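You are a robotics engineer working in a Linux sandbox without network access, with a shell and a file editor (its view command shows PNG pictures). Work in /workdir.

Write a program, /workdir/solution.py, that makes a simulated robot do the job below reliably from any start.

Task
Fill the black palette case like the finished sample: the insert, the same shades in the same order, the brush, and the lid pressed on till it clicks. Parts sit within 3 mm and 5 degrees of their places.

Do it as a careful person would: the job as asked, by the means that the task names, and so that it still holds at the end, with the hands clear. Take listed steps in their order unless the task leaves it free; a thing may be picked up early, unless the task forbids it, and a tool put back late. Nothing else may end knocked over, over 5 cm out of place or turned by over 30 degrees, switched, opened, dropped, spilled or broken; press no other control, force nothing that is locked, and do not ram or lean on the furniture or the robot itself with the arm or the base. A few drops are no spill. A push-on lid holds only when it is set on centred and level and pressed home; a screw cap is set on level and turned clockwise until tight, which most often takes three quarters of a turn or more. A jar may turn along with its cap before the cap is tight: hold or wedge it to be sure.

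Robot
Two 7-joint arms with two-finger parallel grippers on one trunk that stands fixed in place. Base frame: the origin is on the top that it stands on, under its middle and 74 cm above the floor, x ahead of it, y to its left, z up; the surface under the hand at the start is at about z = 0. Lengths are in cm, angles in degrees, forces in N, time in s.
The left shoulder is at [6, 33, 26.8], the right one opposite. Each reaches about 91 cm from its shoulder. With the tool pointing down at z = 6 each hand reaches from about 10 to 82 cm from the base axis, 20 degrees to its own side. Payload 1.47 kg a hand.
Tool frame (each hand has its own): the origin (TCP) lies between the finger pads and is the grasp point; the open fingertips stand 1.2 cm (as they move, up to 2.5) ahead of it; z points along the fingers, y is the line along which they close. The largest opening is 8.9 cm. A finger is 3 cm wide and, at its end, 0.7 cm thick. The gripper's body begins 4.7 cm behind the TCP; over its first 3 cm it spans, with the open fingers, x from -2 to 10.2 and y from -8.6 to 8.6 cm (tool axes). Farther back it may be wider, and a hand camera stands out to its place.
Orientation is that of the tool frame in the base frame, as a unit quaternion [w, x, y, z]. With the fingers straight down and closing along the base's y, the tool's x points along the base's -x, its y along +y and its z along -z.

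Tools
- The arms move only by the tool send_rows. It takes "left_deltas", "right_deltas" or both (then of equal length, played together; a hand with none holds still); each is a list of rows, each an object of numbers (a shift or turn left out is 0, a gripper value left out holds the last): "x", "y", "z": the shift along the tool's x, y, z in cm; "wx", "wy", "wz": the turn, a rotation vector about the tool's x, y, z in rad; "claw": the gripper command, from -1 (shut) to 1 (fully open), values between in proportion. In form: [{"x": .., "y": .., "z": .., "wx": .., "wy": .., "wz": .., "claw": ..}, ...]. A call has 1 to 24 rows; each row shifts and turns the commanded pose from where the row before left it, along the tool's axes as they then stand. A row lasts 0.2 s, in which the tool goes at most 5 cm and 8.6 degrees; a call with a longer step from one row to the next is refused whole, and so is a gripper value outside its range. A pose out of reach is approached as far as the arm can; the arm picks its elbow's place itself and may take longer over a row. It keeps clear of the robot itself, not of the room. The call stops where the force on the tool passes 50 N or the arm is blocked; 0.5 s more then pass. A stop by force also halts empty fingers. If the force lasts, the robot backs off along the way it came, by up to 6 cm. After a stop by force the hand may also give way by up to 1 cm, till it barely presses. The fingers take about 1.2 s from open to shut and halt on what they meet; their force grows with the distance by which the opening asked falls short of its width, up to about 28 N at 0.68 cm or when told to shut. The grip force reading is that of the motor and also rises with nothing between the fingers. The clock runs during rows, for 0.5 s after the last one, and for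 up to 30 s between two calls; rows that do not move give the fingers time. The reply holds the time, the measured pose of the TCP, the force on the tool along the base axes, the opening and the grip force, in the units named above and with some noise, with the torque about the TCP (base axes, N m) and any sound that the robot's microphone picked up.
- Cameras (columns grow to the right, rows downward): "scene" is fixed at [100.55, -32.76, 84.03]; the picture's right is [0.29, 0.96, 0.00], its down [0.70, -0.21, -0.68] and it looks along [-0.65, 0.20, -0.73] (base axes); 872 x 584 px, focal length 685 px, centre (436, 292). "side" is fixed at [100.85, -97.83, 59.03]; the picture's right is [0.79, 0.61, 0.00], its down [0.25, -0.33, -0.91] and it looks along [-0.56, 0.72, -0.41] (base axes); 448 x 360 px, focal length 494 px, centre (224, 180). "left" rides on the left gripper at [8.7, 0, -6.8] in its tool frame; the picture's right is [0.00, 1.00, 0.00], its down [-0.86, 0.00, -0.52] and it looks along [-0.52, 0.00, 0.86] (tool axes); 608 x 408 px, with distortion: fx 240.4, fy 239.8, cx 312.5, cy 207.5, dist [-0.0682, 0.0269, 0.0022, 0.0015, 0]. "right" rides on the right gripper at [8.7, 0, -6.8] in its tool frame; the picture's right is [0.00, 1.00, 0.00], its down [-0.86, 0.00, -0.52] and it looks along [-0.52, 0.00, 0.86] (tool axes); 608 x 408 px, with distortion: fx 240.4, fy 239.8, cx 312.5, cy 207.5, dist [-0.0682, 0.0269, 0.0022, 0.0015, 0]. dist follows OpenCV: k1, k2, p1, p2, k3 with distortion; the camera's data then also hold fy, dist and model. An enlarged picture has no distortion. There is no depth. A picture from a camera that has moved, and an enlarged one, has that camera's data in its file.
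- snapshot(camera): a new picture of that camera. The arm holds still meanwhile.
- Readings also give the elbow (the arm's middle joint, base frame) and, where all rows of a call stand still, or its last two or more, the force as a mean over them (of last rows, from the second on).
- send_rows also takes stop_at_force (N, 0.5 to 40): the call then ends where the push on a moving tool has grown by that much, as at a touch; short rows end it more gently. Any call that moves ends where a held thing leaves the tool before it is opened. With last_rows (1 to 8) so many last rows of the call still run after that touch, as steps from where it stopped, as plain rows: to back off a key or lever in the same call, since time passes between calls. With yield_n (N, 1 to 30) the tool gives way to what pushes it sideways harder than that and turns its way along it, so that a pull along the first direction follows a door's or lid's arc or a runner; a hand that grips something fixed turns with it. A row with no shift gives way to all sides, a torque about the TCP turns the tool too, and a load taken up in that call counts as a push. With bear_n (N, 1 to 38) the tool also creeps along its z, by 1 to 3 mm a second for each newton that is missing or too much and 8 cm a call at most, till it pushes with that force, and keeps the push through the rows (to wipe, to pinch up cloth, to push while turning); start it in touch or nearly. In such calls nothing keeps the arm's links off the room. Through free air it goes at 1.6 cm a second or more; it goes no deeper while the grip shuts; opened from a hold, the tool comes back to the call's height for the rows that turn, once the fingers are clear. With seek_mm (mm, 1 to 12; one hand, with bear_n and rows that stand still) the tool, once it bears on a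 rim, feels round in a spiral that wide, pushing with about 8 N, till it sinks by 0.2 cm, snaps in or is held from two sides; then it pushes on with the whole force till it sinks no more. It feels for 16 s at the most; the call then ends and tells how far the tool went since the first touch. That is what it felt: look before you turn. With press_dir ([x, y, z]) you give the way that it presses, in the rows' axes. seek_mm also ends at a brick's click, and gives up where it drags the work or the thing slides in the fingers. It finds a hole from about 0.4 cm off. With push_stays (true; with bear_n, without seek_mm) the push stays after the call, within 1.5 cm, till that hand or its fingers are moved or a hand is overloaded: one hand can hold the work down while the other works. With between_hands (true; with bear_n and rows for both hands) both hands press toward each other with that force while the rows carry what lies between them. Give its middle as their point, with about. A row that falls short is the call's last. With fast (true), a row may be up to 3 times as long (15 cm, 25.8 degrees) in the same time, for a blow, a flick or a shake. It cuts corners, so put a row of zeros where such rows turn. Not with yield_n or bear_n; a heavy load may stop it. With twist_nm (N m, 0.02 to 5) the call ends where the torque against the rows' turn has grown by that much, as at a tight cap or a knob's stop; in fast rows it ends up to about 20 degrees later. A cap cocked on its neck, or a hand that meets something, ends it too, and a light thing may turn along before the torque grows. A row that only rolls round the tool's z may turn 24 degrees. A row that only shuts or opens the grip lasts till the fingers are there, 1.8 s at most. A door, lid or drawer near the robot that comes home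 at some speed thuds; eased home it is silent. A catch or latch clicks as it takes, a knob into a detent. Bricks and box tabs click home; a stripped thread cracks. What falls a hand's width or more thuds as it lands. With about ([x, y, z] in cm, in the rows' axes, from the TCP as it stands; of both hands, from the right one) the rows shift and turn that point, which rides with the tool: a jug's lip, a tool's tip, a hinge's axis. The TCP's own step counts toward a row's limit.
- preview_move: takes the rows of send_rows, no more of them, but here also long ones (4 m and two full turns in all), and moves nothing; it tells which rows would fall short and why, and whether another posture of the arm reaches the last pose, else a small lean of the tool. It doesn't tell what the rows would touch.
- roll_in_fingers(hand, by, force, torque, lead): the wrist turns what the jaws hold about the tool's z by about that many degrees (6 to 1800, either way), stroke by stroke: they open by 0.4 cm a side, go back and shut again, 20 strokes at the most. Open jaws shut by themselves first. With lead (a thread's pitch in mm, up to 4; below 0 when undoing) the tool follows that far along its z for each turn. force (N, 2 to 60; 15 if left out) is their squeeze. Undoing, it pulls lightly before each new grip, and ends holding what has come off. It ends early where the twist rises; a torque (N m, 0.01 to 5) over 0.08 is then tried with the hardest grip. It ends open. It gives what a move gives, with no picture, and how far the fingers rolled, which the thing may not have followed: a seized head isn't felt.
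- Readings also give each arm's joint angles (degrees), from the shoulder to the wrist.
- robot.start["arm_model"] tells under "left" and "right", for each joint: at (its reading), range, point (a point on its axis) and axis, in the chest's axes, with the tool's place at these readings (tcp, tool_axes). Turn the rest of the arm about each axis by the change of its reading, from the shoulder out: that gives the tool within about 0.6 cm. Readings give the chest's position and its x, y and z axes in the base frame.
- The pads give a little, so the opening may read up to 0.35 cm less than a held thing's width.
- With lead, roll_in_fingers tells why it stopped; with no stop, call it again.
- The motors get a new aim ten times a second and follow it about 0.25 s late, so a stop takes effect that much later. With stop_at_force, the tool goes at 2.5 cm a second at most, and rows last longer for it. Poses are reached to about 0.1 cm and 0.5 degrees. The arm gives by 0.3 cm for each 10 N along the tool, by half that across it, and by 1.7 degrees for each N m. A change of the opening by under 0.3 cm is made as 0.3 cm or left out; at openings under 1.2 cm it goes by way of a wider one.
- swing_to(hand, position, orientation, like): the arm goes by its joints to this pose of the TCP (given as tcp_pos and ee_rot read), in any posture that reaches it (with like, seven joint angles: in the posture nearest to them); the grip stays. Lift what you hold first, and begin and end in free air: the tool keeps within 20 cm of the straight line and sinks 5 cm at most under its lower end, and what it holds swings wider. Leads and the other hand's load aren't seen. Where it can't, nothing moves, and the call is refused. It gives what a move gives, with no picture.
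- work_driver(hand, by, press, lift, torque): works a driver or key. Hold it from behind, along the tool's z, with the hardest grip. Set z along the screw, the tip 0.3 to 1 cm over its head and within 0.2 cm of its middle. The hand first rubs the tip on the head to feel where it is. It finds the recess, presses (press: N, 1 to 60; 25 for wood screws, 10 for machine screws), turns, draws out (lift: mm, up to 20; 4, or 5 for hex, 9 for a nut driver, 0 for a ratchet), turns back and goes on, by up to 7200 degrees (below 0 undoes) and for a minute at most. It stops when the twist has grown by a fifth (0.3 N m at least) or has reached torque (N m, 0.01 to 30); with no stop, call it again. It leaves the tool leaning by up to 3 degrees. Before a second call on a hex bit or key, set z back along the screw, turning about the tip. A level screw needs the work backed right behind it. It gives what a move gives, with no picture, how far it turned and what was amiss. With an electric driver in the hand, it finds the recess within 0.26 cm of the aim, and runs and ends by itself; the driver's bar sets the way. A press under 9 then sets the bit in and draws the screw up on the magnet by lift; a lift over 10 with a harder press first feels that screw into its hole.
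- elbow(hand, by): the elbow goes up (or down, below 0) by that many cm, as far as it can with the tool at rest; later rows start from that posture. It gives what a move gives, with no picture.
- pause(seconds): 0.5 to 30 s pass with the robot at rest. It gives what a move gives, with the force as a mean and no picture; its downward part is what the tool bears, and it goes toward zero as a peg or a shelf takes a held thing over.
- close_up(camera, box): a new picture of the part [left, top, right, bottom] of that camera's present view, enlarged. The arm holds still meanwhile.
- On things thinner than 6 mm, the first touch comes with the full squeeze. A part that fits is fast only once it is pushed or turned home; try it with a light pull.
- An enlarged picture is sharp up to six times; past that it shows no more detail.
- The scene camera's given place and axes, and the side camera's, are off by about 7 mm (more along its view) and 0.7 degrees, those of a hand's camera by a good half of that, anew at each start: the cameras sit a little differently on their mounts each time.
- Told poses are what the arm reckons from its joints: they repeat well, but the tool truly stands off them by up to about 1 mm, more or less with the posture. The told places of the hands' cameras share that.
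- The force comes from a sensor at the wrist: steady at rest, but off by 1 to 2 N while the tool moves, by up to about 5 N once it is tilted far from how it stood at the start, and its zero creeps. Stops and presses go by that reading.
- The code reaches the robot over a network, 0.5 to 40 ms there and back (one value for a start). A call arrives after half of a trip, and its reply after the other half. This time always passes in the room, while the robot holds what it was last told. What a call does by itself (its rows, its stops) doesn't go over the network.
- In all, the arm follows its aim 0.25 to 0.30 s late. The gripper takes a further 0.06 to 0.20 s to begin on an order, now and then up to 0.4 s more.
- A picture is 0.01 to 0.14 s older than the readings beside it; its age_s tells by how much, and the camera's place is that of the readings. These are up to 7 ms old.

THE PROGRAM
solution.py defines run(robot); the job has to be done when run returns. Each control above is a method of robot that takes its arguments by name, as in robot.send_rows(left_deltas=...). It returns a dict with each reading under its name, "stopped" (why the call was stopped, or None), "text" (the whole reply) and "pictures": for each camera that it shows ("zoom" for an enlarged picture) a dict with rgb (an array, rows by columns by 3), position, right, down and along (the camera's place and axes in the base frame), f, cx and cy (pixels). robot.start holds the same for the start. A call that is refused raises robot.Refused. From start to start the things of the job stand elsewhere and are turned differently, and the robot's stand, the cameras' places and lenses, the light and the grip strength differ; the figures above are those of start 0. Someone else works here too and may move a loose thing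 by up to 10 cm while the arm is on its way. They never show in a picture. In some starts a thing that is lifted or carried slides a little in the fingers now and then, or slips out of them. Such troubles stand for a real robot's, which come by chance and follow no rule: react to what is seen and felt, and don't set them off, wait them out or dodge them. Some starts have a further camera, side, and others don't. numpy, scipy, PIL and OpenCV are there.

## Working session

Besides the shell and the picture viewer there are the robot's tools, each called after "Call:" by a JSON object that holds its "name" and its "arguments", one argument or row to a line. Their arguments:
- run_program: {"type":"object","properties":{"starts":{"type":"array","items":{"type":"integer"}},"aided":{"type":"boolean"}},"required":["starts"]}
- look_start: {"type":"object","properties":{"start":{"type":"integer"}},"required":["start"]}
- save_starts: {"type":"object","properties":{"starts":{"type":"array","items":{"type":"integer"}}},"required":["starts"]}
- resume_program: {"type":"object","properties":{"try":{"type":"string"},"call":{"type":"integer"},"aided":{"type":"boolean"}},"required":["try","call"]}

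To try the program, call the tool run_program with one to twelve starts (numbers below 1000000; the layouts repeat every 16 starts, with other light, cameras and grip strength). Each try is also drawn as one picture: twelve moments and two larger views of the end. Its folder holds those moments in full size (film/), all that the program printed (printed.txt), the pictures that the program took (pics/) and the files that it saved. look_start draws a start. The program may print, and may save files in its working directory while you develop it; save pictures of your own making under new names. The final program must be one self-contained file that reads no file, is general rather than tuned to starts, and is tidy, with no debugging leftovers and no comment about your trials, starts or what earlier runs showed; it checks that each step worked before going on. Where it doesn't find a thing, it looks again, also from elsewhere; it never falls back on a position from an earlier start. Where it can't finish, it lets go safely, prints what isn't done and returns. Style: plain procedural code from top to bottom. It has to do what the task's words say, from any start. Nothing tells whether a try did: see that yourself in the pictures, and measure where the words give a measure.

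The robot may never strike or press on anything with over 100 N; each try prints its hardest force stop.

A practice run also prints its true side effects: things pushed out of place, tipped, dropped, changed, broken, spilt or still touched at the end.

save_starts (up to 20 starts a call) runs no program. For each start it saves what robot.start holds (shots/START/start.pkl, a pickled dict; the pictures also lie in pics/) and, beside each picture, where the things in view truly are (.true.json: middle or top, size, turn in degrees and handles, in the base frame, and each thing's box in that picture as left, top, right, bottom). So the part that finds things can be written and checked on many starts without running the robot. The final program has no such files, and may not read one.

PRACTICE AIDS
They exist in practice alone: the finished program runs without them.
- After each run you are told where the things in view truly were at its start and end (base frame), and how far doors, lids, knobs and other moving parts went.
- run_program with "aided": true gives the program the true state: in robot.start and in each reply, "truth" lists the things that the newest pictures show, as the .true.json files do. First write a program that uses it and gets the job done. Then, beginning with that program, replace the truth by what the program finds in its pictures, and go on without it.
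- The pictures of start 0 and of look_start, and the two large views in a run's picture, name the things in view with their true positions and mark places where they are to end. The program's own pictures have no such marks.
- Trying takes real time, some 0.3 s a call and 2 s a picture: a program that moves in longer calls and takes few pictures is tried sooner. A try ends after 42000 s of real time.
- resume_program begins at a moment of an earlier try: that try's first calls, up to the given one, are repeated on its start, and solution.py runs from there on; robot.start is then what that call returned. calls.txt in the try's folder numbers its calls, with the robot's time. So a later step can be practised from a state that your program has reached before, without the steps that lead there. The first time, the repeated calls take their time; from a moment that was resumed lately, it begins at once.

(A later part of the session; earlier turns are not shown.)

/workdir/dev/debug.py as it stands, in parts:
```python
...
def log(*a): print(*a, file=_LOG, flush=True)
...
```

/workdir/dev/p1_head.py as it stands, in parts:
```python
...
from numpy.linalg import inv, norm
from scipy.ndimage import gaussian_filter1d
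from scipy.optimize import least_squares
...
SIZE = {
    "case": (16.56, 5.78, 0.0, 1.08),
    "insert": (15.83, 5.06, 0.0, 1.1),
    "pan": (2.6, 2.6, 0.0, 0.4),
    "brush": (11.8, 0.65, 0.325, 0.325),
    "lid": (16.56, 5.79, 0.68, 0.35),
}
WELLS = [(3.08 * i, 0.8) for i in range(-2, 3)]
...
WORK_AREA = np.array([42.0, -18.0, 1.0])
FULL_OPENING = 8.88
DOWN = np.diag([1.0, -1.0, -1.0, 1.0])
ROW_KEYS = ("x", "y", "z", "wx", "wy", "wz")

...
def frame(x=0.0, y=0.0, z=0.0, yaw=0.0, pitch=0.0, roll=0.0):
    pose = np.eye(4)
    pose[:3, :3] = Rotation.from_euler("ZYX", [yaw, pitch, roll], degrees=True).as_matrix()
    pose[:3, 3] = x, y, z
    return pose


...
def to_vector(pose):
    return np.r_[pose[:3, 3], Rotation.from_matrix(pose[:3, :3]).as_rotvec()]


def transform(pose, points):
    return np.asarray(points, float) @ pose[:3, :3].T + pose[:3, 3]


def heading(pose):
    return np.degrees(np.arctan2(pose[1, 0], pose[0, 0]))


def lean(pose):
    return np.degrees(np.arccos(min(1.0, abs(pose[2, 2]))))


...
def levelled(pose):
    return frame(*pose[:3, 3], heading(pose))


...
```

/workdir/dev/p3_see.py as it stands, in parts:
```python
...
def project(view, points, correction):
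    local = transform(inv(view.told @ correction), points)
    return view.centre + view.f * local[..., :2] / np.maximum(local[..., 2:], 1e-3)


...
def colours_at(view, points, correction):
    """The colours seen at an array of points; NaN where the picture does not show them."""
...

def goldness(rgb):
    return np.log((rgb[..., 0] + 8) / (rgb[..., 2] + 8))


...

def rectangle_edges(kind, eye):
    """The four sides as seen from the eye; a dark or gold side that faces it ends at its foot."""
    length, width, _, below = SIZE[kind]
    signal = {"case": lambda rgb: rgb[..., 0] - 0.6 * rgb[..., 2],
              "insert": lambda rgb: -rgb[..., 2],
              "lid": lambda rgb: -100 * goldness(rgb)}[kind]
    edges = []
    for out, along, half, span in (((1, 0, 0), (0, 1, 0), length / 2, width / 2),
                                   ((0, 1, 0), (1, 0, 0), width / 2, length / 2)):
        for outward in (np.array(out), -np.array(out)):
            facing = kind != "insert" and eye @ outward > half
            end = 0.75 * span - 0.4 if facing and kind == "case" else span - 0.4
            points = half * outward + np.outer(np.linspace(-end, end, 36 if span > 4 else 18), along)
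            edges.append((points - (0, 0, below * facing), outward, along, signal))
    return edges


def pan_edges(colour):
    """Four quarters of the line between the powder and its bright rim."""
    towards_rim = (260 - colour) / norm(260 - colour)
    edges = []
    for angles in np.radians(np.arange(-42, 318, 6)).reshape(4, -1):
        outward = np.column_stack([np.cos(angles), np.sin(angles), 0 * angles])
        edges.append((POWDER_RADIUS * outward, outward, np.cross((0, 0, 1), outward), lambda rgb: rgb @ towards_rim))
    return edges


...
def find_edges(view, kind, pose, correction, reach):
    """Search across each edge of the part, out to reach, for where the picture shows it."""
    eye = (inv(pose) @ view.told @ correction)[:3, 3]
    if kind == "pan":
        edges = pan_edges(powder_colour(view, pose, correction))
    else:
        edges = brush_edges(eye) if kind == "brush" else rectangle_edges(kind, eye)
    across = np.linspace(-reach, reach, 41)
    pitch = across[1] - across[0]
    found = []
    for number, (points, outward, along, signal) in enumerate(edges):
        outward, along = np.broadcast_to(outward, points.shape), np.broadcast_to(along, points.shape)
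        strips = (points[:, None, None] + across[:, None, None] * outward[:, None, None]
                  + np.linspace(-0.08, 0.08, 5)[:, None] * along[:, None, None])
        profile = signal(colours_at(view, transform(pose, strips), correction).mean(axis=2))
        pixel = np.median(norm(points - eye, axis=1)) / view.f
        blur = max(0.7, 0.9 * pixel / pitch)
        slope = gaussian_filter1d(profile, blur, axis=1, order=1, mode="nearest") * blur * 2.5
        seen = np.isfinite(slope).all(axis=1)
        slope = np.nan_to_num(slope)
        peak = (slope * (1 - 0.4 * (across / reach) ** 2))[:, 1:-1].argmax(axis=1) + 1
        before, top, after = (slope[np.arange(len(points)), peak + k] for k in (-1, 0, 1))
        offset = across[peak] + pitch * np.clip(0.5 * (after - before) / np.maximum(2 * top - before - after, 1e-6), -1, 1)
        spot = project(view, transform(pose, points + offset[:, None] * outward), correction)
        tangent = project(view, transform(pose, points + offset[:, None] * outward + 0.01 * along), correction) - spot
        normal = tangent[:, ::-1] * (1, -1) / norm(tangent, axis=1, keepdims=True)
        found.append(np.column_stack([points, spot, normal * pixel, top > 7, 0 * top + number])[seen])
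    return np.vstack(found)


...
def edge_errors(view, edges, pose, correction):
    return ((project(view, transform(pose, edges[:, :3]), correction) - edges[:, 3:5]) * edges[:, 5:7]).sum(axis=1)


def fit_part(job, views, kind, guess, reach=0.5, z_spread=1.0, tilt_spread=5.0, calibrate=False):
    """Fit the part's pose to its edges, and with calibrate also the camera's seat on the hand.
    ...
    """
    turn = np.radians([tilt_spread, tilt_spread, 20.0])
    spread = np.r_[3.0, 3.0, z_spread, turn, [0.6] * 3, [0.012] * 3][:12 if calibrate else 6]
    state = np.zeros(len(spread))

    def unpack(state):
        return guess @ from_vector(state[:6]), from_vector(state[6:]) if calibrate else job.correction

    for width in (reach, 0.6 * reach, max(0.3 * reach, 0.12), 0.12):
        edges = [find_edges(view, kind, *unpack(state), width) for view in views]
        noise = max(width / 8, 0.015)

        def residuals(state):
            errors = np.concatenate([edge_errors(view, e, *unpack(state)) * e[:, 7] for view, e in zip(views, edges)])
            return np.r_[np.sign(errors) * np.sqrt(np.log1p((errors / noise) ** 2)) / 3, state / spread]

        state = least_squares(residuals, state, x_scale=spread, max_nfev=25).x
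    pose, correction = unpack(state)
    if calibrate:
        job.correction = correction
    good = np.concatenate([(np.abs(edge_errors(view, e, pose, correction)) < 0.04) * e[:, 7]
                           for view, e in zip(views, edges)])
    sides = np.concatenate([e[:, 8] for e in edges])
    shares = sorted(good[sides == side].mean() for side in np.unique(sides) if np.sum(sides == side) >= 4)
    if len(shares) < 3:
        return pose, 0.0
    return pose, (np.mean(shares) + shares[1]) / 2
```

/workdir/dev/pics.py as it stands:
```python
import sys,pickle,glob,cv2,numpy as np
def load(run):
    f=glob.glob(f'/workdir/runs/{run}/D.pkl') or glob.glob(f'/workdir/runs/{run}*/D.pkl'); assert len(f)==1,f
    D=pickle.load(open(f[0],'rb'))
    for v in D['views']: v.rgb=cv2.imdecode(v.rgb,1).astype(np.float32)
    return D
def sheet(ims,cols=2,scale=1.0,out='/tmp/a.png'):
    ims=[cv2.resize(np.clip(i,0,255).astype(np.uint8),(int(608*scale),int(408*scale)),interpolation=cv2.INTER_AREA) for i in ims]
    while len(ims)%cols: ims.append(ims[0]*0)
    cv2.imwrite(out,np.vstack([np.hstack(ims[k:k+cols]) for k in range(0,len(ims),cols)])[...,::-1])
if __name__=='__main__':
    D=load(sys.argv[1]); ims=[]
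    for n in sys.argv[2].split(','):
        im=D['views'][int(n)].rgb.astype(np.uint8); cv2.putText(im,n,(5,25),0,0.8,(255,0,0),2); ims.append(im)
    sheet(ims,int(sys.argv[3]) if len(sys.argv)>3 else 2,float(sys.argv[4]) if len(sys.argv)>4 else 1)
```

View /tmp/a.png

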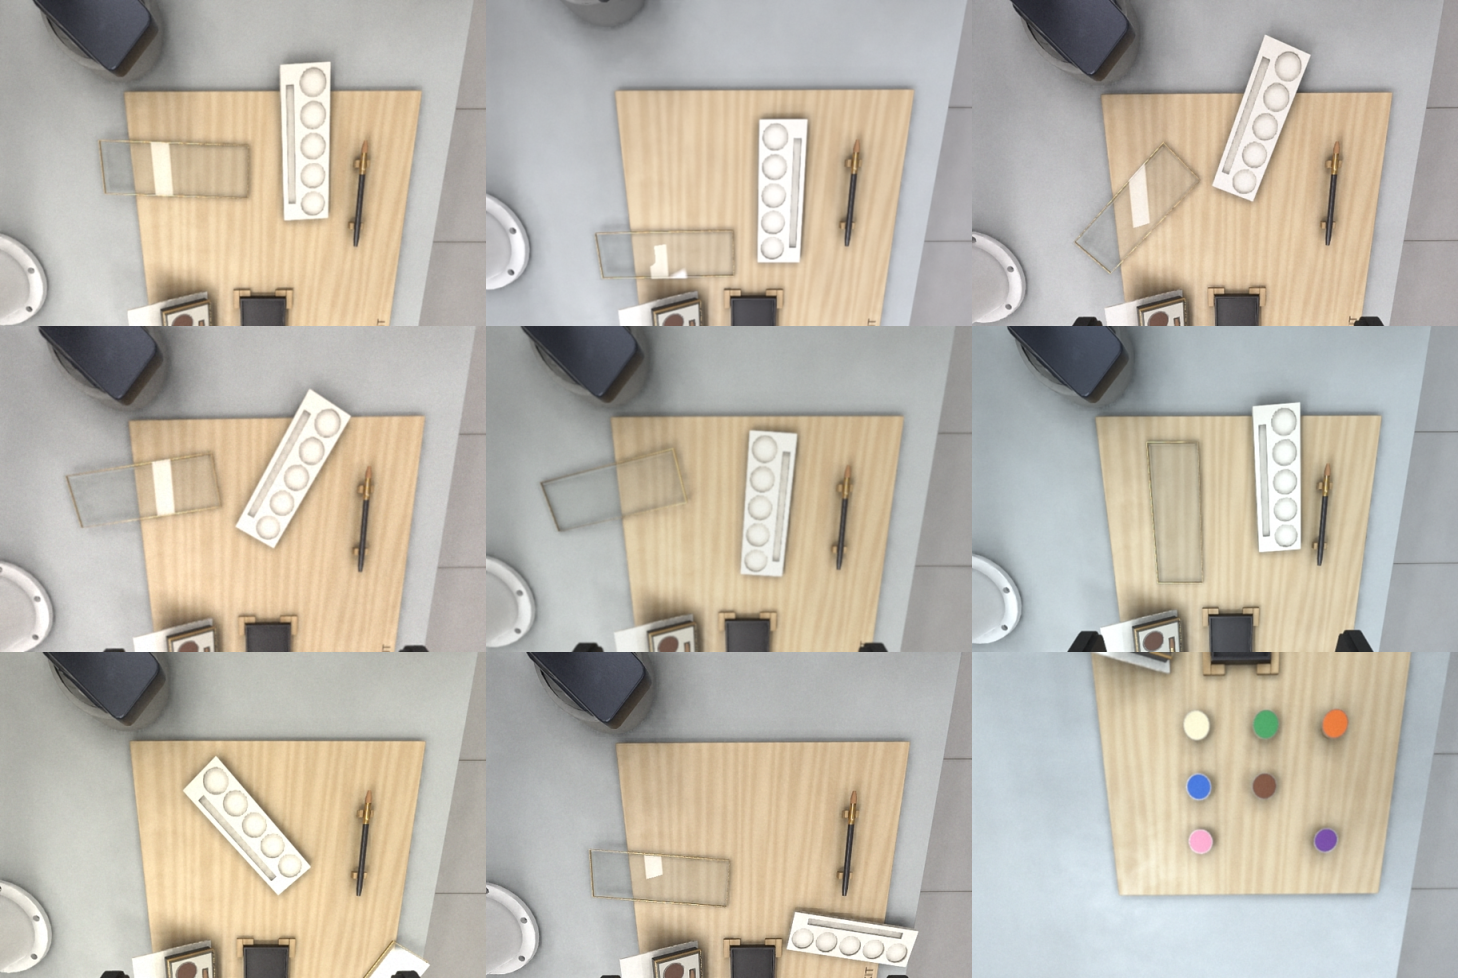

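```bash
cd /workdir; python3 - <<'E'
import re
s=open('dev/p1_head.py').read()
s=s.replace('"insert": (15.83, 5.06, 0.0, 1.1)','"insert": (15.87, 5.075, 0.0, 1.1)').replace('from scipy.ndimage import gaussian_filter1d','from scipy.ndimage import distance_transform_edt, gaussian_filter1d')
s=s.replace('"lid": (16.56, 5.79, 0.68, 0.35)','"lid": (16.6, 5.8, 0.68, 0.35)')
open('dev/p1_head.py','w').write(s)
s=open('dev/p3_see.py').read()
s=s.replace("top > 7, 0 * top + number])[seen])","top > 7, 0 * top + number])[seen])")
s=s.replace("""    good = np.concatenate([(np.abs(edge_errors(view, e, pose, correction)) < 0.04) * e[:, 7]
                           for view, e in zip(views, edges)])""","""    errors = np.concatenate([edge_errors(view, e, pose, correction) for view, e in zip(views, edges)])
    edges = np.vstack(edges)
    good = edges[:, 7] * (np.abs(errors) < 0.03 + 0.4 * norm(edges[:, 5:7], axis=1))""")
s=s.replace("    sides = np.concatenate([e[:, 8] for e in edges])\n","    sides = edges[:, 8]\n")
s=s.replace("""    for width in (reach, 0.6 * reach, max(0.3 * reach, 0.12), 0.12):
""","""    finest = max(0.12, 2.2 * norm(views[0].told[:3, 3] - guess[:3, 3]) / views[0].f)
    for width in np.maximum(reach * np.array([1, 0.6, 0.3, 0]), finest):
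""")
open('dev/p3_see.py','w').write(s)
E
cat > dev/p4_find.py <<'E'
# ---------------------------------------------------------------- finding parts in a top view

def top_view(job, view, z):
    """The picture laid onto the level plane at height z: colours, their places, and which were seen."""
    eye = view.told @ job.correction
    rows, columns = view.rgb.shape[:2]
    pixels = np.array([(0, 0), (columns, 0), (0, rows), (columns, rows)])
    rays = np.c_[(pixels - view.centre) / view.f, np.ones(4)] @ eye[:3, :3].T
    spots = eye[:2, 3] + rays[:, :2] * (z - eye[2, 3]) / np.minimum(rays[:, 2:], -0.5)
    cells = round(min(norm(spots - spots.mean(axis=0), axis=1).max() + 3, 45) / CELL)
    x, y = np.meshgrid(*(middle + CELL * np.arange(-cells, cells + 1) for middle in spots.mean(axis=0)))
    points = np.dstack([x, y, np.full_like(x, z)])
    rgb = colours_at(view, points, job.correction)
    seen = np.isfinite(rgb[..., 0])
    nearest = distance_transform_edt(~seen, return_distances=False, return_indices=True)
    return np.nan_to_num(rgb[tuple(nearest)]), points, seen


def patch_reader(image):
    """A function giving, for every cell at once, the mean over a box at an offset from that cell."""
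    blurred = {}

    def patch(x, y, length, width):
        size = tuple(2 * int(side / CELL / 2) + 1 for side in (length, width))
        if size not in blurred:
            blurred[size] = cv2.blur(image, size)
        return np.roll(blurred[size], (-round(y / CELL), -round(x / CELL)), axis=(0, 1))
    return patch


def round_the_sides(kind, contrast):
    """Score of a rectangle: the contrast of its sides, the weaker ones counting most."""
    length, width = SIZE[kind][:2]

    def score(patch):
        sides = []
        for s in (-1, 1):
            sides.append(contrast(lambda out, thick: patch(s * (length / 2 + out), 0, thick, width - 1)))
            for x in (-length / 4, length / 4):
                sides.append(contrast(lambda out, thick: patch(x, s * (width / 2 + out), length / 2 - 1, thick)))
        return 0.6 * np.min(sides, axis=0) + 0.4 * np.mean(sides, axis=0)
    return score


def brush_score(patch):
    """A dark handle that ends where it should, with a golden ferrule ahead of it."""
    def stands_out(x, length):
        return patch(x, 0, length, 0.4) - np.maximum(patch(x, -0.7, length, 0.4), patch(x, 0.7, length, 0.4))
    handle = [stands_out(-2.7, 4.0), stands_out(1.1, 2.2), patch(-5.3, 0, 0.7, 0.4) - patch(-6.5, 0, 0.7, 0.4)]
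    return np.minimum(np.min(handle, axis=0)[..., 0], 0.2 + 2 * stands_out(4.0, 2.8)[..., 1])


def row_score(patch):
    return np.sort([patch(x, 0, 0.3, 0.3) for x, _ in WELLS], axis=0)[:4].mean(axis=0)


def disc_scores(rgb):
    """Near 1 where a disc of a pan's size has one colour and differs from all around it."""
    patch = patch_reader(rgb)
    middle = patch(0, 0, 1.0, 1.0)
    scores = []
    for angle in np.radians(np.arange(0, 360, 30)):
        inner, outer = (patch(r * np.cos(angle), r * np.sin(angle), 0.4, 0.4) for r in (0.85, 1.6))
        scores.append(np.minimum(norm(outer - inner, axis=2), 45) - 0.7 * np.minimum(norm(inner - middle, axis=2), 80))
    return np.sort(scores, axis=0)[1:9].mean(axis=0) / 45


def best_turn(image, score, angles):
    """For every cell, the best score over these headings, and that heading."""
    size = image.shape[1::-1]
    best, best_angle = np.full(image.shape[:2], -np.inf), np.zeros(image.shape[:2])
    for angle in angles:
        turn = cv2.getRotationMatrix2D(((size[0] - 1) / 2, (size[1] - 1) / 2), float(angle), 1.0)
        turned = cv2.warpAffine(image, turn, size, borderMode=cv2.BORDER_REPLICATE)
        scores = cv2.warpAffine(score(patch_reader(turned)), turn, size, flags=cv2.WARP_INVERSE_MAP | cv2.INTER_LINEAR)
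        best_angle[scores > best] = angle
        best = np.maximum(best, scores)
    return best, best_angle


def candidates(job, view, kind, z):
    """Rough poses of things that look like this kind of part at height z, the likeliest first."""
    rgb, points, seen = top_view(job, view, z)
    half_turn = range(0, 180, 2)
    if kind == "pan":
        scores, angles, floor = disc_scores(rgb), np.zeros(seen.shape), 0.35
    elif kind == "sample":
        (scores, angles), floor = best_turn(disc_scores(rgb), row_score, half_turn), 0.3
    elif kind == "case":
        step = round_the_sides(kind, lambda strip: strip(0.6, 0.6) - strip(-0.9, 1.4))
        (scores, angles), floor = best_turn(np.log(np.maximum(woodness(rgb), 10)), step, half_turn), 0.3
    elif kind == "insert":
        step = round_the_sides(kind, lambda strip: strip(-0.25, 0.3) - strip(0.35, 0.3))
        (scores, angles), floor = best_turn(np.log(rgb[..., 2] + 8), step, half_turn), 0.08
    elif kind == "lid":
        lines = cv2.morphologyEx(np.log(rgb[..., 2] + 8), cv2.MORPH_BLACKHAT, np.ones((5, 5)))
        ridge = round_the_sides(kind, lambda strip: strip(0, 0.3) - np.maximum(strip(-0.7, 0.3), strip(0.6, 0.3)))
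        (scores, angles), floor = best_turn(np.minimum(lines, 0.2), ridge, half_turn), 0.02
    else:
        dark_and_gold = np.dstack([-np.log(rgb[..., 0] + 8), goldness(rgb)])
        (scores, angles), floor = best_turn(dark_and_gold, brush_score, range(0, 360, 3)), 0.25
    scores[~seen] = 0
    poses = []
    while scores.max() > floor and len(poses) < (16 if kind == "pan" else 3):
        cell = np.unravel_index(scores.argmax(), scores.shape)
        poses.append(frame(*points[cell], angles[cell])); LAST.append(scores.max())
        scores[norm(points - points[cell], axis=2) < 2] = 0
    return poses


def facing_its_wells(job, view, pose):
    """The insert's pose or its half turn, whichever has the wells' dark rims where they are seen."""
    angles = np.radians(np.arange(0, 360, 10))
    ring = np.column_stack([np.cos(angles), np.sin(angles), 0 * angles])
    rings = np.array([[(x, y, 0) + r * ring for x, y in WELLS] for r in (0.9, 1.2, 1.28, 1.36, 1.55)])

    def rim_contrast(option):
        light = colours_at(view, transform(option, rings), job.correction).mean(axis=-1)
        return np.nansum(np.clip(np.minimum(light[0], light[4]) - light[1:4].min(axis=0), -15, 15))
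    return max((pose, pose @ frame(yaw=180)), key=rim_contrast)


def shade_gap(a, b):
    """Difference of two colours, in which brightness counts for less than hue."""
    ratio = np.log((a + 8) / (b + 8))
    return np.hypot(norm(ratio - ratio.mean()), 0.6 * ratio.mean())


def match_shades(wanted, offered):
    """Which offered colour is each wanted one? The sample's lid dims them all alike and adds a haze."""
    orders = np.array(list(permutations(range(len(offered)), len(wanted))))
    x = np.array(offered)[orders].reshape(len(orders), -1)
    x -= x.mean(axis=1, keepdims=True)
    y = np.ravel(wanted) - np.mean(wanted)
    gain = np.clip(x @ y / (x * x).sum(axis=1), 0.4, 1.3)
    misfit = norm((y - gain[:, None] * x).reshape(len(orders), -1, 3), axis=2)
    best = norm(misfit, axis=1).argmin()
    return orders[best], misfit[best].max()


E
python3 - <<'E'
s=open('/workdir/dev/p3_see.py').read()
s=s.replace('''def goldness(rgb):''','''def woodness(rgb):
    return rgb[..., 0] - 0.6 * rgb[..., 2]


def goldness(rgb):''').replace('"case": lambda rgb: rgb[..., 0] - 0.6 * rgb[..., 2],','"case": woodness,')
open('/workdir/dev/p3_see.py','w').write(s)
s=open('/workdir/dev/p1_head.py').read()
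s=s.replace('FULL_OPENING = 8.88\n','FULL_OPENING = 8.88\nCELL = 0.15\n')
open('/workdir/dev/p1_head.py','w').write(s)
E
cat > dev/off.py <<'E'
import sys,pickle,glob,time
sys.path.insert(0,'/workdir/dev')
from pics import load,sheet
exec(''.join(open(f'/workdir/dev/{n}.py').read() for n in ('p1_head','p2_move','p3_see','p4_find')))
LAST=[]
np.set_printoptions(suppress=True,linewidth=200,precision=2)
def show(p): return '(%.2f %.2f %.2f y%.1f t%.1f)'%(*p[:3,3],heading(p),lean(p))
E
cat > dev/off2.py <<'E'
exec(open('/workdir/dev/off.py').read())
from multiprocessing import Pool
cv2.setNumThreads(1)
def one(s):
    out=[]; P=lambda *a: out.append(' '.join(map(str,a)))
    V=load(f'011_start{s}')['views']; T=pickle.load(open(f'/workdir/runs/011_start{s}/T.pkl','rb'))
    job=SimpleNamespace(correction=np.eye(4))
    def err(p,n):
        d=p[:2,3]-T[n]['centre'][:2]; return '[%.2f %.2f z%.2f y%.1f]'%(*d,p[2,3],(heading(p)-T[n]['yaw']+90)%180-90) if norm(d)<2.5 else 'X(%d,%d)'%tuple(p[:2,3])
    cs=candidates(job,V[0],'case',2.0)
    case,q=fit_part(job,V[:1],'case',cs[0],0.8,0.5,1)
    case,q2=fit_part(job,V[1:8],'case',levelled(case),1.2,2,0.3,calibrate=True)
    P(s,len(cs),round(q,2),'calib',err(case,'palette case'),round(q2,2),[err(fit_part(job,[v],'case',case,0.3,1,1)[0],'palette case') for v in (V[2],V[3],V[6],V[7])])
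    for kind,n,z in (('insert','palette insert',2.0),('lid','palette lid',1.2),('brush','eye brush',2.1)):
        o=[]
        for v in V[11:15]:
            LAST.clear()
            for cnd,sc in zip(candidates(job,v,kind,z),LAST):
                p,q=fit_part(job,[v],kind,cnd,0.5,0.5,3); o.append((q,err(p,n)+'s%.2fq%.2f'%(sc,q)))
        P('  ',kind,*[x for _,x in sorted(o)[::-1][:5]])
    o=[]
    for v in V[11:15]:
        LAST.clear()
        for cnd,sc in zip(candidates(job,v,'pan',2.5),LAST):
            p,q=fit_part(job,[v],'pan',cnd,0.3,0.3,2)
            nm=[n[:2] for n in T if 'shadow' in n and norm(p[:2,3]-T[n]['centre'][:2])<0.6]
            nm=nm[0] if nm else 'sa' if norm(p[:2,3]-T['finished sample']['centre'][:2])<10 else 'in' if norm(p[:2,3]-T['palette insert']['centre'][:2])<8 else 'XX'
            if nm!='sa': o.append('%s%d/%d'%(nm,sc*10,q*10))
    P('   pans',*o)
    return '\n'.join(out)
with Pool(8) as p: print('\n'.join(p.map(one,(0,1,4,5,6,7,8,9,12))))
E
nproc; time python3 dev/off2.py
```

```text
2
0 3 0.91 calib [-0.02 -0.05 z1.99 y-0.0] 0.75 ['[0.07 0.01 z1.82 y-0.4]', '[-0.22 -0.17 z1.77 y0.5]', '[-0.19 -0.24 z1.72 y-0.5]', '[0.07 0.04 z1.77 y0.7]']
   insert [-0.09 0.01 z2.22 y-0.1]s0.47q1.00 X(30,-22)s0.17q1.00 X(30,-22)s0.16q0.88 X(28,-20)s0.13q0.87 X(33,-25)s0.13q0.75
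   lid [-0.15 -0.11 z1.20 y-0.0]s0.03q0.83 X(32,-18)s0.03q0.32 X(16,-3)s0.03q0.27 [-0.32 0.03 z1.20 y0.1]s0.04q0.16 X(30,-16)s0.03q0.15
   brush [-0.02 0.01 z2.05 y0.4]s0.52q0.76 X(32,-21)s0.51q0.74 X(32,-21)s0.70q0.29 X(35,-22)s0.28q0.25 X(35,-22)s0.32q0.25
   pans cr9/0 gr9/10 pi9/9 or9/7 pu9/10 bl9/10 br9/10 XX5/0 XX4/1 XX4/2 XX4/0 XX3/1 XX3/5 XX3/0 XX3/2 XX3/2 cr9/1 gr9/10 pu9/10 pi9/8 or9/10 br9/10 bl9/10 in6/2 in5/2 XX4/0 XX4/3 in6/5 XX6/2 XX6/0 XX6/1 in6/2 in6/2 XX5/2 in5/2 in5/1 in5/1 in5/1 in5/1 XX5/1 in5/0
1 3 1.0 calib [0.10 0.01 z1.99 y0.1] 0.78 ['[0.21 0.13 z1.76 y-0.2]', '[-0.05 -0.15 z1.75 y0.5]', '[-0.05 -0.13 z1.73 y-1.2]', '[0.17 0.16 z1.73 y0.6]']
   insert [0.09 -0.04 z2.17 y0.1]s0.46q1.00 [0.08 -0.16 z2.26 y0.0]s0.19q1.00 X(34,-26)s0.18q1.00 X(34,-26)s0.17q0.88 X(32,-23)s0.15q0.87
   lid [0.07 0.09 z1.40 y0.2]s0.06q0.22 X(31,-17)s0.03q0.22 [-0.08 -0.03 z1.20 y-0.1]s0.05q0.19 X(26,-14)s0.03q0.19 X(35,-21)s0.03q0.16
   brush X(35,-25)s0.50q0.92 [0.10 -0.07 z2.08 y0.5]s0.54q0.91 X(35,-25)s0.73q0.32 X(38,-25)s0.27q0.26 X(38,-26)s0.29q0.24
   pans pi9/9 gr9/10 cr9/1 br9/10 or9/9 bl9/10 pu9/10 XX5/0 XX4/3 XX4/2 XX4/1 XX3/1 XX3/0 XX3/2 XX3/0 XX3/3 cr9/1 pi9/9 gr9/10 br9/10 pu9/10 or9/10 bl8/10 XX5/0 XX4/2 XX7/0 XX7/0 in6/3 XX6/2 XX5/3 in5/1 in5/2 XX6/7 in6/2 XX6/0 XX5/1 in5/1 in5/1 in5/3 XX5/2 in5/3 XX5/1 in5/1 in4/1
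4 3 1.0 calib [0.06 -0.09 z2.05 y-0.0] 0.77 ['[0.15 0.01 z1.84 y-0.3]', '[-0.11 -0.26 z1.79 y0.4]', '[-0.12 -0.25 z1.77 y-0.5]', '[0.17 0.02 z1.82 y0.2]']
   insert [0.06 -0.15 z2.19 y0.1]s0.46q1.00 X(31,-22)s0.19q1.00 X(16,-11)s0.12q0.96 X(31,-22)s0.18q0.88 X(28,-20)s0.14q0.87
   lid [0.20 -0.13 z1.77 y0.2]s0.04q0.95 [-0.05 0.01 z1.62 y0.5]s0.05q0.32 [0.08 -2.26 z1.56 y0.4]s0.03q0.22 X(33,-20)s0.03q0.18 X(35,-22)s0.03q0.17
   brush [0.03 -0.14 z2.30 y-0.2]s0.65q0.98 [0.09 -0.15 z2.18 y0.3]s0.57q0.90 X(32,-22)s0.51q0.29 X(32,-21)s0.69q0.27 X(30,-26)s0.32q0.23
   pans cr9/1 gr9/9 or9/8 br9/10 pi9/9 bl9/10 pu9/10 XX5/0 XX4/2 XX4/1 XX4/0 XX4/1 XX4/2 XX3/4 XX3/0 XX3/2 cr9/1 gr9/10 pi9/7 or9/10 pu9/10 bl9/10 br9/10 in7/1 XX6/0 XX6/1 in5/1 XX5/4 XX7/0 XX6/3 XX6/6 in5/2 in5/3 in5/1 in5/1 XX5/2 in5/1 in5/1 in5/1 in4/1 XX4/1
5 3 1.0 calib [0.13 0.05 z1.95 y0.2] 0.83 ['[0.24 0.16 z1.77 y-0.2]', '[-0.03 -0.10 z1.72 y0.6]', '[0.01 -0.11 z1.65 y-1.0]', '[0.21 0.16 z1.73 y0.8]']
   insert [0.14 0.07 z2.27 y-0.0]s0.46q1.00 X(31,-22)s0.18q1.00 X(31,-22)s0.17q0.88 X(28,-20)s0.14q0.87 X(26,-17)s0.14q0.85
   lid [0.15 0.34 z1.45 y0.2]s0.02q0.40 X(33,-19)s0.03q0.30 X(34,-20)s0.03q0.21 X(33,-19)s0.03q0.20 X(31,-17)s0.03q0.14
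   brush X(32,-21)s0.51q0.94 [0.17 0.15 z2.11 y0.4]s0.48q0.75 X(32,-21)s0.67q0.32 X(35,-22)s0.30q0.25 X(31,-18)s0.28q0.25
   pans pi9/9 XX9/0 gr9/9 br9/10 bl9/10 or9/8 pu9/10 XX5/0 XX4/1 XX4/2 XX4/0 XX3/1 XX3/0 XX3/2 XX3/0 XX3/2 cr9/0 pi9/7 gr9/10 br9/10 pu9/10 or9/10 bl8/10 in7/1 in6/1 in5/1 XX4/4 XX6/0 XX6/0 XX6/6 in6/2 in6/2 in6/2 in5/1 in5/0 in5/3 in5/1 XX5/1 XX4/0 XX4/4 XX4/2
6 3 1.0 calib [-0.00 0.02 z2.11 y-0.1] 0.8 ['[0.11 0.07 z1.92 y-0.3]', '[-0.19 -0.17 z1.81 y0.4]', '[-0.14 -0.13 z1.88 y-0.6]', '[0.13 0.15 z1.86 y0.3]']
   insert [0.05 -0.02 z2.33 y0.1]s0.19q1.00 [-0.02 0.00 z2.29 y0.1]s0.42q1.00 X(31,-22)s0.16q0.88 X(31,-23)s0.17q0.85 X(31,-17)s0.14q0.75
   lid X(31,-17)s0.03q0.33 X(32,-19)s0.04q0.30 X(36,-23)s0.03q0.20 X(36,-23)s0.03q0.12 X(31,-18)s0.03q0.12
   brush X(32,-21)s0.51q0.92 X(30,-18)s0.28q0.76 [0.10 0.02 z2.12 y0.0]s0.50q0.75 X(32,-21)s0.69q0.32 X(34,-21)s0.30q0.28
   pans cr9/1 pi9/7 gr9/9 br9/10 pu9/10 or9/8 bl9/10 XX5/0 XX4/2 XX4/1 XX3/0 XX3/0 XX3/1 XX3/2 XX3/4 cr9/0 gr9/10 pi9/7 or9/10 br9/10 pu8/10 bl8/10 in5/2 in5/2 in5/2 in4/1 XX6/5 in5/2 XX5/0 in5/2 in5/2 in4/2 in4/1 XX4/1 in4/2 in4/1 XX4/2 XX4/1 XX4/2
7 3 0.74 calib [-0.06 -0.19 z1.86 y0.0] 0.81 ['[0.02 -0.12 z1.67 y-0.2]', '[-0.23 -0.35 z1.60 y0.5]', '[-0.20 -0.35 z1.62 y-0.3]', '[0.02 -0.03 z1.56 y0.8]']
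   insert [-0.15 -0.17 z2.02 y0.0]s0.49q1.00 X(30,-22)s0.20q1.00 X(30,-22)s0.19q0.88 X(28,-20)s0.16q0.87 X(26,-18)s0.16q0.86
   lid [-0.00 -0.27 z1.20 y0.7]s0.04q0.32 X(33,-20)s0.03q0.17 X(57,-29)s0.02q0.16 X(31,-18)s0.03q0.16 X(16,-4)s0.04q0.14
   brush [-0.12 -0.18 z2.28 y-0.1]s0.51q0.98 [-0.05 -0.14 z2.03 y0.5]s0.55q0.90 X(30,-17)s0.27q0.87 X(32,-22)s0.55q0.33 X(32,-21)s0.73q0.33
   pans cr9/1 br9/10 gr9/8 pi9/9 pu9/10 or9/5 bl9/10 XX4/0 XX4/0 XX4/3 XX4/5 XX4/2 XX3/1 XX3/3 XX3/1 cr9/1 pi9/9 br9/10 gr9/10 pu9/10 or9/10 bl8/10 XX5/0 in6/0 XX6/0 in6/2 in5/2 XX5/4 XX5/0 in6/6 in6/2 XX6/0 in5/3 in5/3 XX5/1 in5/2 in5/1 in5/1 in5/1 in5/1 XX4/1 XX4/2
8 3 1.0 calib [0.03 0.16 z1.92 y0.2] 0.75 ['[0.12 0.27 z1.74 y-0.1]', '[-0.13 0.02 z1.66 y0.7]', '[-0.15 -0.04 z1.63 y-0.2]', '[0.09 0.26 z1.70 y0.9]']
   insert [0.04 0.01 z2.11 y0.3]s0.14q1.00 [0.01 0.17 z2.09 y0.5]s0.51q1.00 X(31,-22)s0.20q1.00 X(31,-22)s0.19q0.88 X(28,-20)s0.15q0.87
   lid [-0.07 -0.25 z1.89 y-0.9]s0.08q0.87 [-0.02 0.08 z1.52 y-0.4]s0.07q0.72 X(33,-20)s0.03q0.22 [-0.46 1.96 z1.42 y0.0]s0.03q0.20 X(35,-21)s0.03q0.17
   brush [0.07 0.14 z2.14 y0.5]s0.59q0.89 X(32,-22)s0.55q0.27 X(32,-21)s0.70q0.27 X(31,-27)s0.32q0.23 X(27,-23)s0.36q0.23
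   pans cr9/1 gr9/9 pu9/10 br9/10 pi9/9 or9/7 bl9/10 XX4/0 XX4/0 XX4/4 XX4/2 XX4/0 XX3/2 XX3/0 XX3/0 cr9/2 pi9/9 br9/10 gr9/10 pu9/10 or9/10 bl9/10 in6/3 in5/0 in5/1 XX5/0 XX5/4 XX6/6 in6/2 in6/1 in5/1 in5/2 in5/2 in5/0 XX5/3 XX5/2 XX4/2 XX4/1 XX4/0
9 3 1.0 calib [-0.08 0.02 z2.04 y-0.1] 0.86 ['[-0.06 0.01 z2.00 y-0.0]', '[-0.23 -0.12 z1.80 y0.2]', '[-0.10 0.02 z2.01 y-0.1]', '[-0.02 0.11 z1.86 y0.3]']
   insert [-0.10 -0.01 z2.13 y0.3]s0.45q1.00 [-0.06 -0.02 z2.21 y0.4]s0.45q1.00 X(30,-22)s0.20q1.00 X(30,-22)s0.19q0.88 X(28,-20)s0.15q0.85
   lid [0.38 0.12 z2.10 y-0.0]s0.07q0.79 [-0.01 0.32 z2.05 y0.4]s0.07q0.56 X(29,-16)s0.02q0.26 X(34,-20)s0.03q0.22 X(32,-19)s0.03q0.15
   brush [-0.02 0.00 z2.19 y0.3]s0.62q0.96 X(32,-21)s0.56q0.92 X(36,0)s0.27q0.29 X(32,-21)s0.71q0.27 X(35,-22)s0.30q0.24
   pans gr9/8 cr9/1 br9/9 pu9/10 pi9/8 bl9/10 or9/7 XX4/0 XX4/1 XX4/0 XX4/3 XX3/0 XX3/1 XX3/0 XX3/3 cr9/1 pi9/8 gr9/10 pu9/10 br9/10 or9/10 bl9/10 in5/2 XX6/0 in5/1 in5/2 in5/2 in5/1 in5/1 XX8/1 in6/1 XX6/5 in6/3 in6/4 in6/4 XX5/4 in5/2 in5/3 XX5/1 XX4/3 XX4/2 in4/6
12 3 0.98 calib [0.08 0.01 z2.01 y-0.0] 0.87 ['[0.19 0.11 z1.78 y-0.4]', '[-0.08 -0.15 z1.74 y0.4]', '[-0.13 -0.19 z1.70 y-0.5]', '[0.17 0.11 z1.75 y0.4]']
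   insert [0.21 -0.10 z2.10 y-0.1]s0.19q1.00 [0.14 -0.07 z2.14 y0.0]s0.48q1.00 X(38,-29)s0.16q0.88 X(35,-27)s0.13q0.87 X(30,-4)s0.15q0.87
   lid X(38,-24)s0.03q0.14 X(23,-10)s0.04q0.14 X(41,-27)s0.04q0.11 X(42,-28)s0.03q0.11 [0.52 0.05 z1.22 y-2.7]s0.04q0.07
   brush [0.16 0.09 z1.93 y-0.5]s0.47q0.99 [0.14 -0.00 z2.10 y0.3]s0.51q0.82 X(39,-29)s0.49q0.33 X(39,-28)s0.70q0.32 X(41,-29)s0.26q0.20
   pans cr9/1 br9/10 gr9/10 or9/7 pi9/8 pu9/10 XX9/10 XX5/1 XX4/2 XX4/2 XX4/4 XX4/1 XX4/0 XX4/0 XX3/2 XX3/0 cr9/1 gr9/10 br9/10 pu9/10 or9/10 XX8/10 pi8/9 in6/3 in5/1 in5/1 in5/1 XX5/3 XX6/7 in6/2 in5/2 XX5/0 in5/1 in5/2 in5/2 XX5/2 in5/1 XX4/2 in4/1 XX4/2 XX4/3 XX4/2
real	2m48.666s
user	4m28.703s
sys	0m42.082s
```

```bash
cd /workdir; cat >> dev/off.py <<'E'
def draw(job,view,kind,pose,reach=0.15):
    im=np.clip(view.rgb,0,255).astype(np.uint8).copy()
    e=find_edges(view,kind,pose,job.correction,reach)
    if len(e):
        for m,r in zip(project(view,transform(pose,e[:,:3]),job.correction),e):
            cv2.circle(im,tuple(np.round((m-.5)*16).astype(int)),16,(0,0,255),-1,cv2.LINE_AA,4)
            cv2.circle(im,tuple(np.round((r[3:5]-.5)*16).astype(int)),16,(0,255,0) if r[7] else (255,0,0),-1,cv2.LINE_AA,4)
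    return im
def sides(job,view,kind,pose,reach=0.15):
    e=find_edges(view,kind,pose,job.correction,reach); r=edge_errors(view,e,pose,job.correction)
    return ' '.join('%d:%.3f(%d)'%(k,np.median(r[(e[:,8]==k)&(e[:,7]>0)]),np.sum((e[:,8]==k)&(e[:,7]>0))) for k in np.unique(e[e[:,7]>0,8]))
E
cat > /tmp/t.py <<'E'
exec(open('/workdir/dev/off.py').read())
V=load('011_start0')['views']; job=SimpleNamespace(correction=np.eye(4))
case,q=fit_part(job,V[1:8],'case',frame(37.7,-16,2,135),1.2,2,0.3,calibrate=True)
for v in V[1:8]: print((inv(case)@v.told@job.correction)[:3,3],sides(job,v,'case',case,0.3))
ims=[draw(job,v,'case',case,0.3) for v in (V[2],V[3],V[4],V[7])]
for s in (12,6):
    v=load(f'011_start{s}')['views'][14]
    rgb,pts,seen=top_view(job,v,1.2)
    l=cv2.morphologyEx(np.log(rgb[..., 2] + 8), cv2.MORPH_BLACKHAT, np.ones((5, 5)))
    ims.append(np.dstack([l*1200]*3)[60:60+270,20:20+402])
sheet(ims,2)
E
python3 /tmp/t.py
```

```text
[ 4.44 -4.76 22.71] 0:0.059(18) 1:0.005(18) 2:0.016(36) 3:-0.055(36)
[ 9.09  4.78 15.15] 0:-0.011(18) 1:0.002(18) 2:0.099(36) 3:-0.008(36)
[ 9.01 -6.27 15.15] 0:0.064(18) 1:0.002(18) 2:0.001(33) 3:-0.167(36)
[ -0.25 -10.18  16.95] 0:-0.002(18) 1:0.180(18) 2:0.017(36) 3:-0.004(36)
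[-4.16  0.14 21.37] 0:0.033(18) 1:-0.012(18) 2:0.000(36) 3:0.007(36)
[-9.05 -5.91 15.2 ] 0:-0.004(18) 1:-0.004(18) 2:-0.005(32) 3:-0.200(36)
[-9.05  5.13 15.23] 0:0.006(18) 1:0.006(18) 2:0.130(36) 3:-0.006(36)
```

View /tmp/a.png

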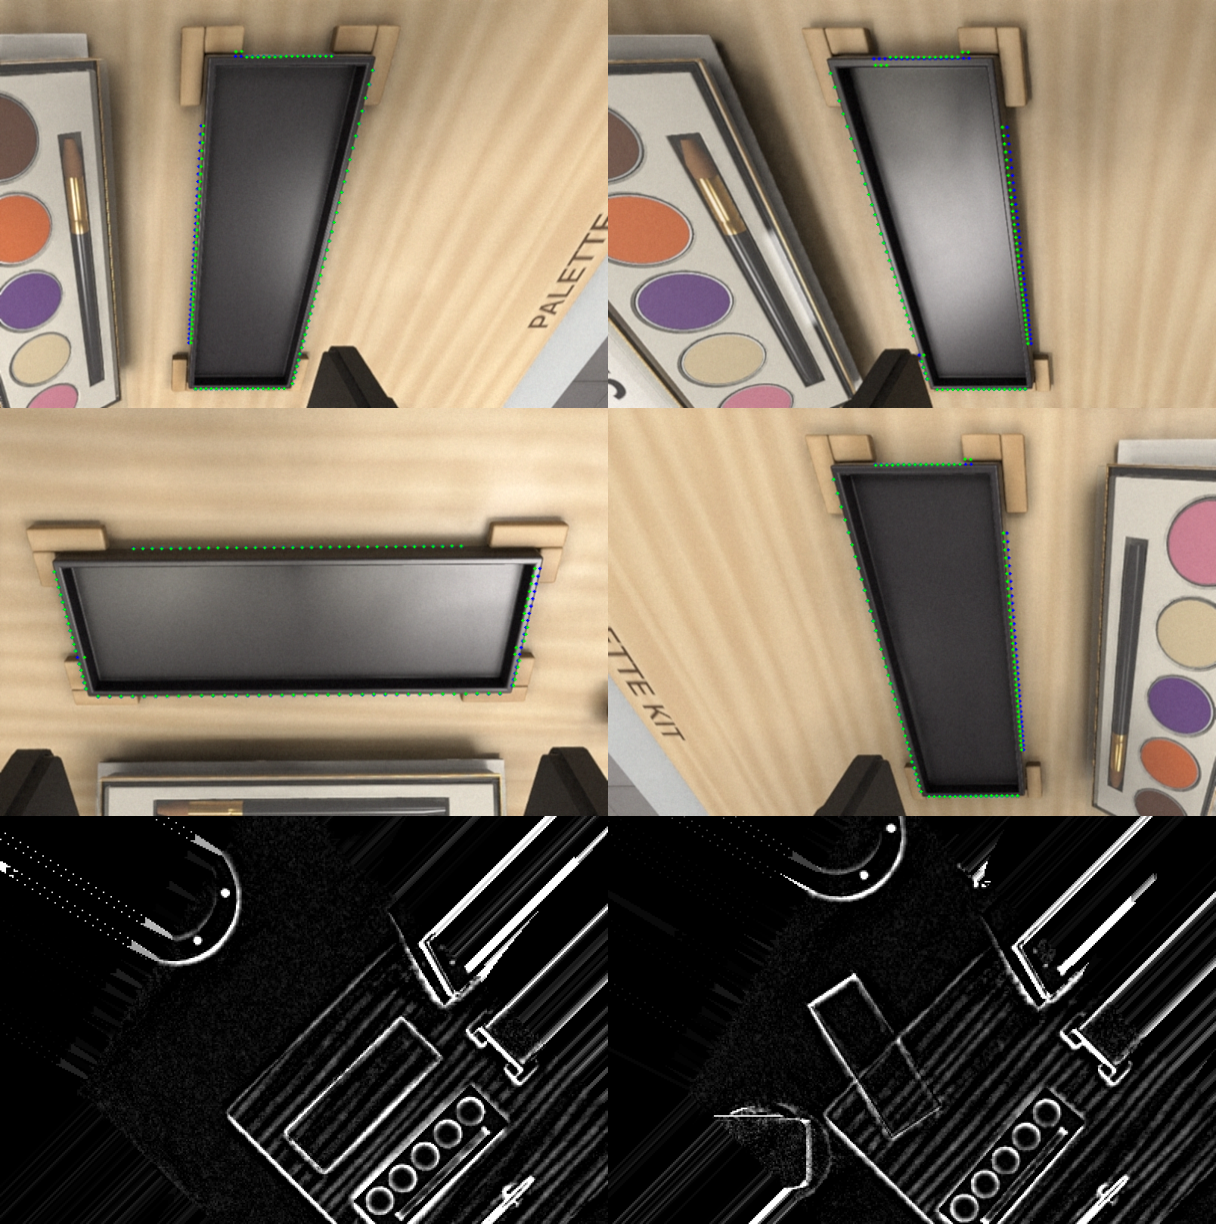

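```bash
cd /workdir; python3 - <<'E'
s=open('/workdir/dev/p3_see.py').read()
i=s.index('def rectangle_edges'); j=s.index('def pan_edges')
s=s[:i]+'''def rectangle_edges(kind, eye):
    """The four sides as seen from the eye; a black or gold side that faces it ends at its foot."""
    length, width, _, below = SIZE[kind]
    edges = []
    for out, along, half, span in (((1, 0, 0), (0, 1, 0), length / 2, width / 2),
                                   ((0, 1, 0), (1, 0, 0), width / 2, length / 2)):
        for outward in (np.array(out), -np.array(out)):
            facing = kind != "insert" and eye @ outward > half
            end = span - 0.4
            if kind == "insert":
                signal = lambda rgb: -rgb[..., 2]
            elif kind == "lid":
                signal = lambda rgb: -100 * goldness(rgb)
            elif facing:
                signal, end = lambda rgb: rgb[..., 0], 0.8 * span - 1.0
            else:
                signal = woodness
            points = half * outward + np.outer(np.linspace(-end, end, 36 if span > 4 else 18), along)
            edges.append((points - (0, 0, below * facing), outward, along, signal))
    return edges


'''+s[j:]
open('/workdir/dev/p3_see.py','w').write(s)
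E
cat > /tmp/t.py <<'E'
exec(open('/workdir/dev/off.py').read())
for s in (0,5,7,9):
    V=load(f'011_start{s}')['views']; job=SimpleNamespace(correction=np.eye(4))
    case,q=fit_part(job,V[1:8],'case',frame(37.7,-16,2,135),1.2,2,0.3,calibrate=True)
    print(show(case),q,to_vector(job.correction)*[1,1,1,57,57,57])
    for v in V[1:8]: print('  ',(inv(case)@v.told@job.correction)[:3,3].round(),sides(job,v,'case',case,0.3),show(inv(case)@fit_part(job,[v],'case',case,0.3,1,.3)[0]))
E
python3 /tmp/t.py
```

```text
(37.68 -16.06 1.98 y135.0 t0.1) 0.760477158343012 [ 0.09 -0.04  0.44  0.22  0.12  0.24]
   [ 4. -5. 23.] 0:0.065(18) 1:0.010(18) 2:0.017(36) 3:-0.047(36) (0.05 0.02 0.05 y0.2 t0.1)
   [ 9.  5. 15.] 0:-0.016(18) 1:0.000(18) 2:0.080(36) 3:-0.010(36) (-0.02 -0.06 -0.09 y0.1 t0.4)
   [ 9. -6. 15.] 0:-0.302(18) 1:0.004(18) 2:0.001(33) 3:0.058(36) (-0.23 0.21 -0.28 y-0.1 t0.5)
   [ -0. -10.  17.] 0:-0.000(18) 1:0.068(18) 2:0.015(36) 3:-0.006(36) (0.07 0.06 -0.13 y0.1 t0.2)
   [-4.  0. 21.] 0:0.030(18) 1:-0.012(18) 2:0.000(36) 3:0.007(36) (-0.00 -0.00 0.05 y0.0 t0.1)
   [-9. -6. 15.] 0:-0.001(18) 1:-0.007(18) 2:-0.005(32) 3:-0.178(36) (-0.01 -0.00 0.01 y0.0 t0.1)
   [-9.  5. 15.] 0:0.004(18) 1:0.006(18) 2:0.124(36) 3:-0.005(36) (0.01 -0.01 -0.02 y0.1 t0.1)
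(37.83 -15.95 1.98 y135.2 t0.3) 0.8359244907139645 [-0.29  0.3   0.36  0.58  0.02  0.45]
   [ 5. -4. 23.] 0:0.044(18) 1:-0.016(18) 2:0.008(36) 3:-0.039(36) (0.03 0.02 0.04 y-0.2 t0.2)
   [ 9.  5. 15.] 0:-0.009(18) 1:-0.018(18) 2:0.018(36) 3:0.013(36) (-0.01 -0.01 0.01 y0.1 t0.0)
   [ 9. -6. 15.] 0:-0.337(18) 1:0.012(18) 2:-0.033(31) 3:-0.146(36) (0.01 0.05 -0.01 y-0.0 t0.1)
   [  0. -10.  17.] 0:0.034(18) 1:0.010(18) 2:0.017(36) 3:-0.007(36) (0.02 -0.01 0.02 y0.0 t0.3)
   [-4. -0. 21.] 0:0.003(18) 1:-0.014(18) 2:-0.012(36) 3:-0.019(36) (-0.01 0.02 0.01 y-0.0 t0.1)
   [-9. -6. 15.] 0:-0.027(18) 1:-0.059(18) 2:0.007(34) 3:0.016(36) (-0.04 -0.01 0.01 y0.0 t0.1)
   [-9.  5. 15.] 0:0.002(18) 1:0.012(18) 2:0.114(36) 3:-0.005(32) (0.01 -0.09 -0.08 y-0.2 t0.4)
(37.62 -16.17 1.91 y134.8 t0.0) 0.812773927685218 [ 0.26  0.5  -0.89 -0.34  0.18  0.34]
   [ 4. -5. 24.] 0:0.068(18) 1:0.014(18) 2:0.010(36) 3:-0.048(36) (0.05 0.03 0.02 y-0.2 t0.2)
   [ 9.  5. 16.] 0:-0.079(18) 1:0.009(18) 2:0.083(36) 3:-0.000(36) (-0.06 -0.08 -0.14 y-0.1 t0.4)
   [ 9. -6. 17.] 0:-0.368(18) 1:-0.006(17) 2:-0.005(26) 3:-0.142(36) (-0.28 0.21 -0.32 y-0.1 t0.4)
   [ -0. -10.  18.] 0:0.001(18) 1:-0.034(18) 2:0.009(36) 3:-0.009(36) (-0.02 -0.01 0.03 y-0.0 t0.3)
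   [-4.  0. 23.] 0:0.008(18) 1:-0.012(18) 2:0.001(36) 3:0.001(36) (-0.01 -0.00 0.02 y0.0 t0.0)
   [-9. -6. 16.] 0:0.013(16) 1:-0.007(18) 2:-0.001(26) 3:-0.168(36) (-0.01 0.07 0.00 y0.8 t0.1)
   [-9.  5. 16.] 0:-0.032(18) 1:0.010(18) 2:0.129(36) 3:-0.019(36) (0.01 -0.03 -0.09 y0.1 t0.3)
(37.61 -15.98 2.04 y134.9 t0.1) 0.86327445706316 [-0.4  -0.   -0.1  -0.3   0.04  0.08]
   [ 5. -4. 23.] 0:0.013(18) 1:-0.017(18) 2:0.018(36) 3:-0.038(36) (0.01 0.02 0.02 y0.2 t0.2)
   [ 9.  6. 15.] 0:-0.041(18) 1:0.002(18) 2:0.005(36) 3:-0.008(36) (-0.03 -0.01 -0.03 y0.1 t0.0)
   [ 9. -5. 15.] 0:0.001(18) 1:0.007(16) 2:-0.024(27) 3:-0.155(36) (-0.00 0.13 -0.07 y-0.5 t0.4)
   [  1. -10.  17.] 0:-0.026(18) 1:-0.032(18) 2:0.027(36) 3:0.004(36) (-0.02 -0.01 -0.00 y0.0 t0.3)
   [-4. -0. 22.] 0:0.008(18) 1:-0.012(18) 2:-0.004(36) 3:0.003(36) (-0.01 0.00 0.02 y-0.0 t0.0)
   [-9. -7. 15.] 0:-0.006(18) 1:0.004(18) 2:0.002(30) 3:-0.025(36) (0.01 0.01 -0.02 y-0.0 t0.1)
   [-9.  4. 15.] 0:0.005(18) 1:0.013(18) 2:0.093(36) 3:0.002(33) (0.01 -0.09 -0.05 y0.0 t0.3)
```

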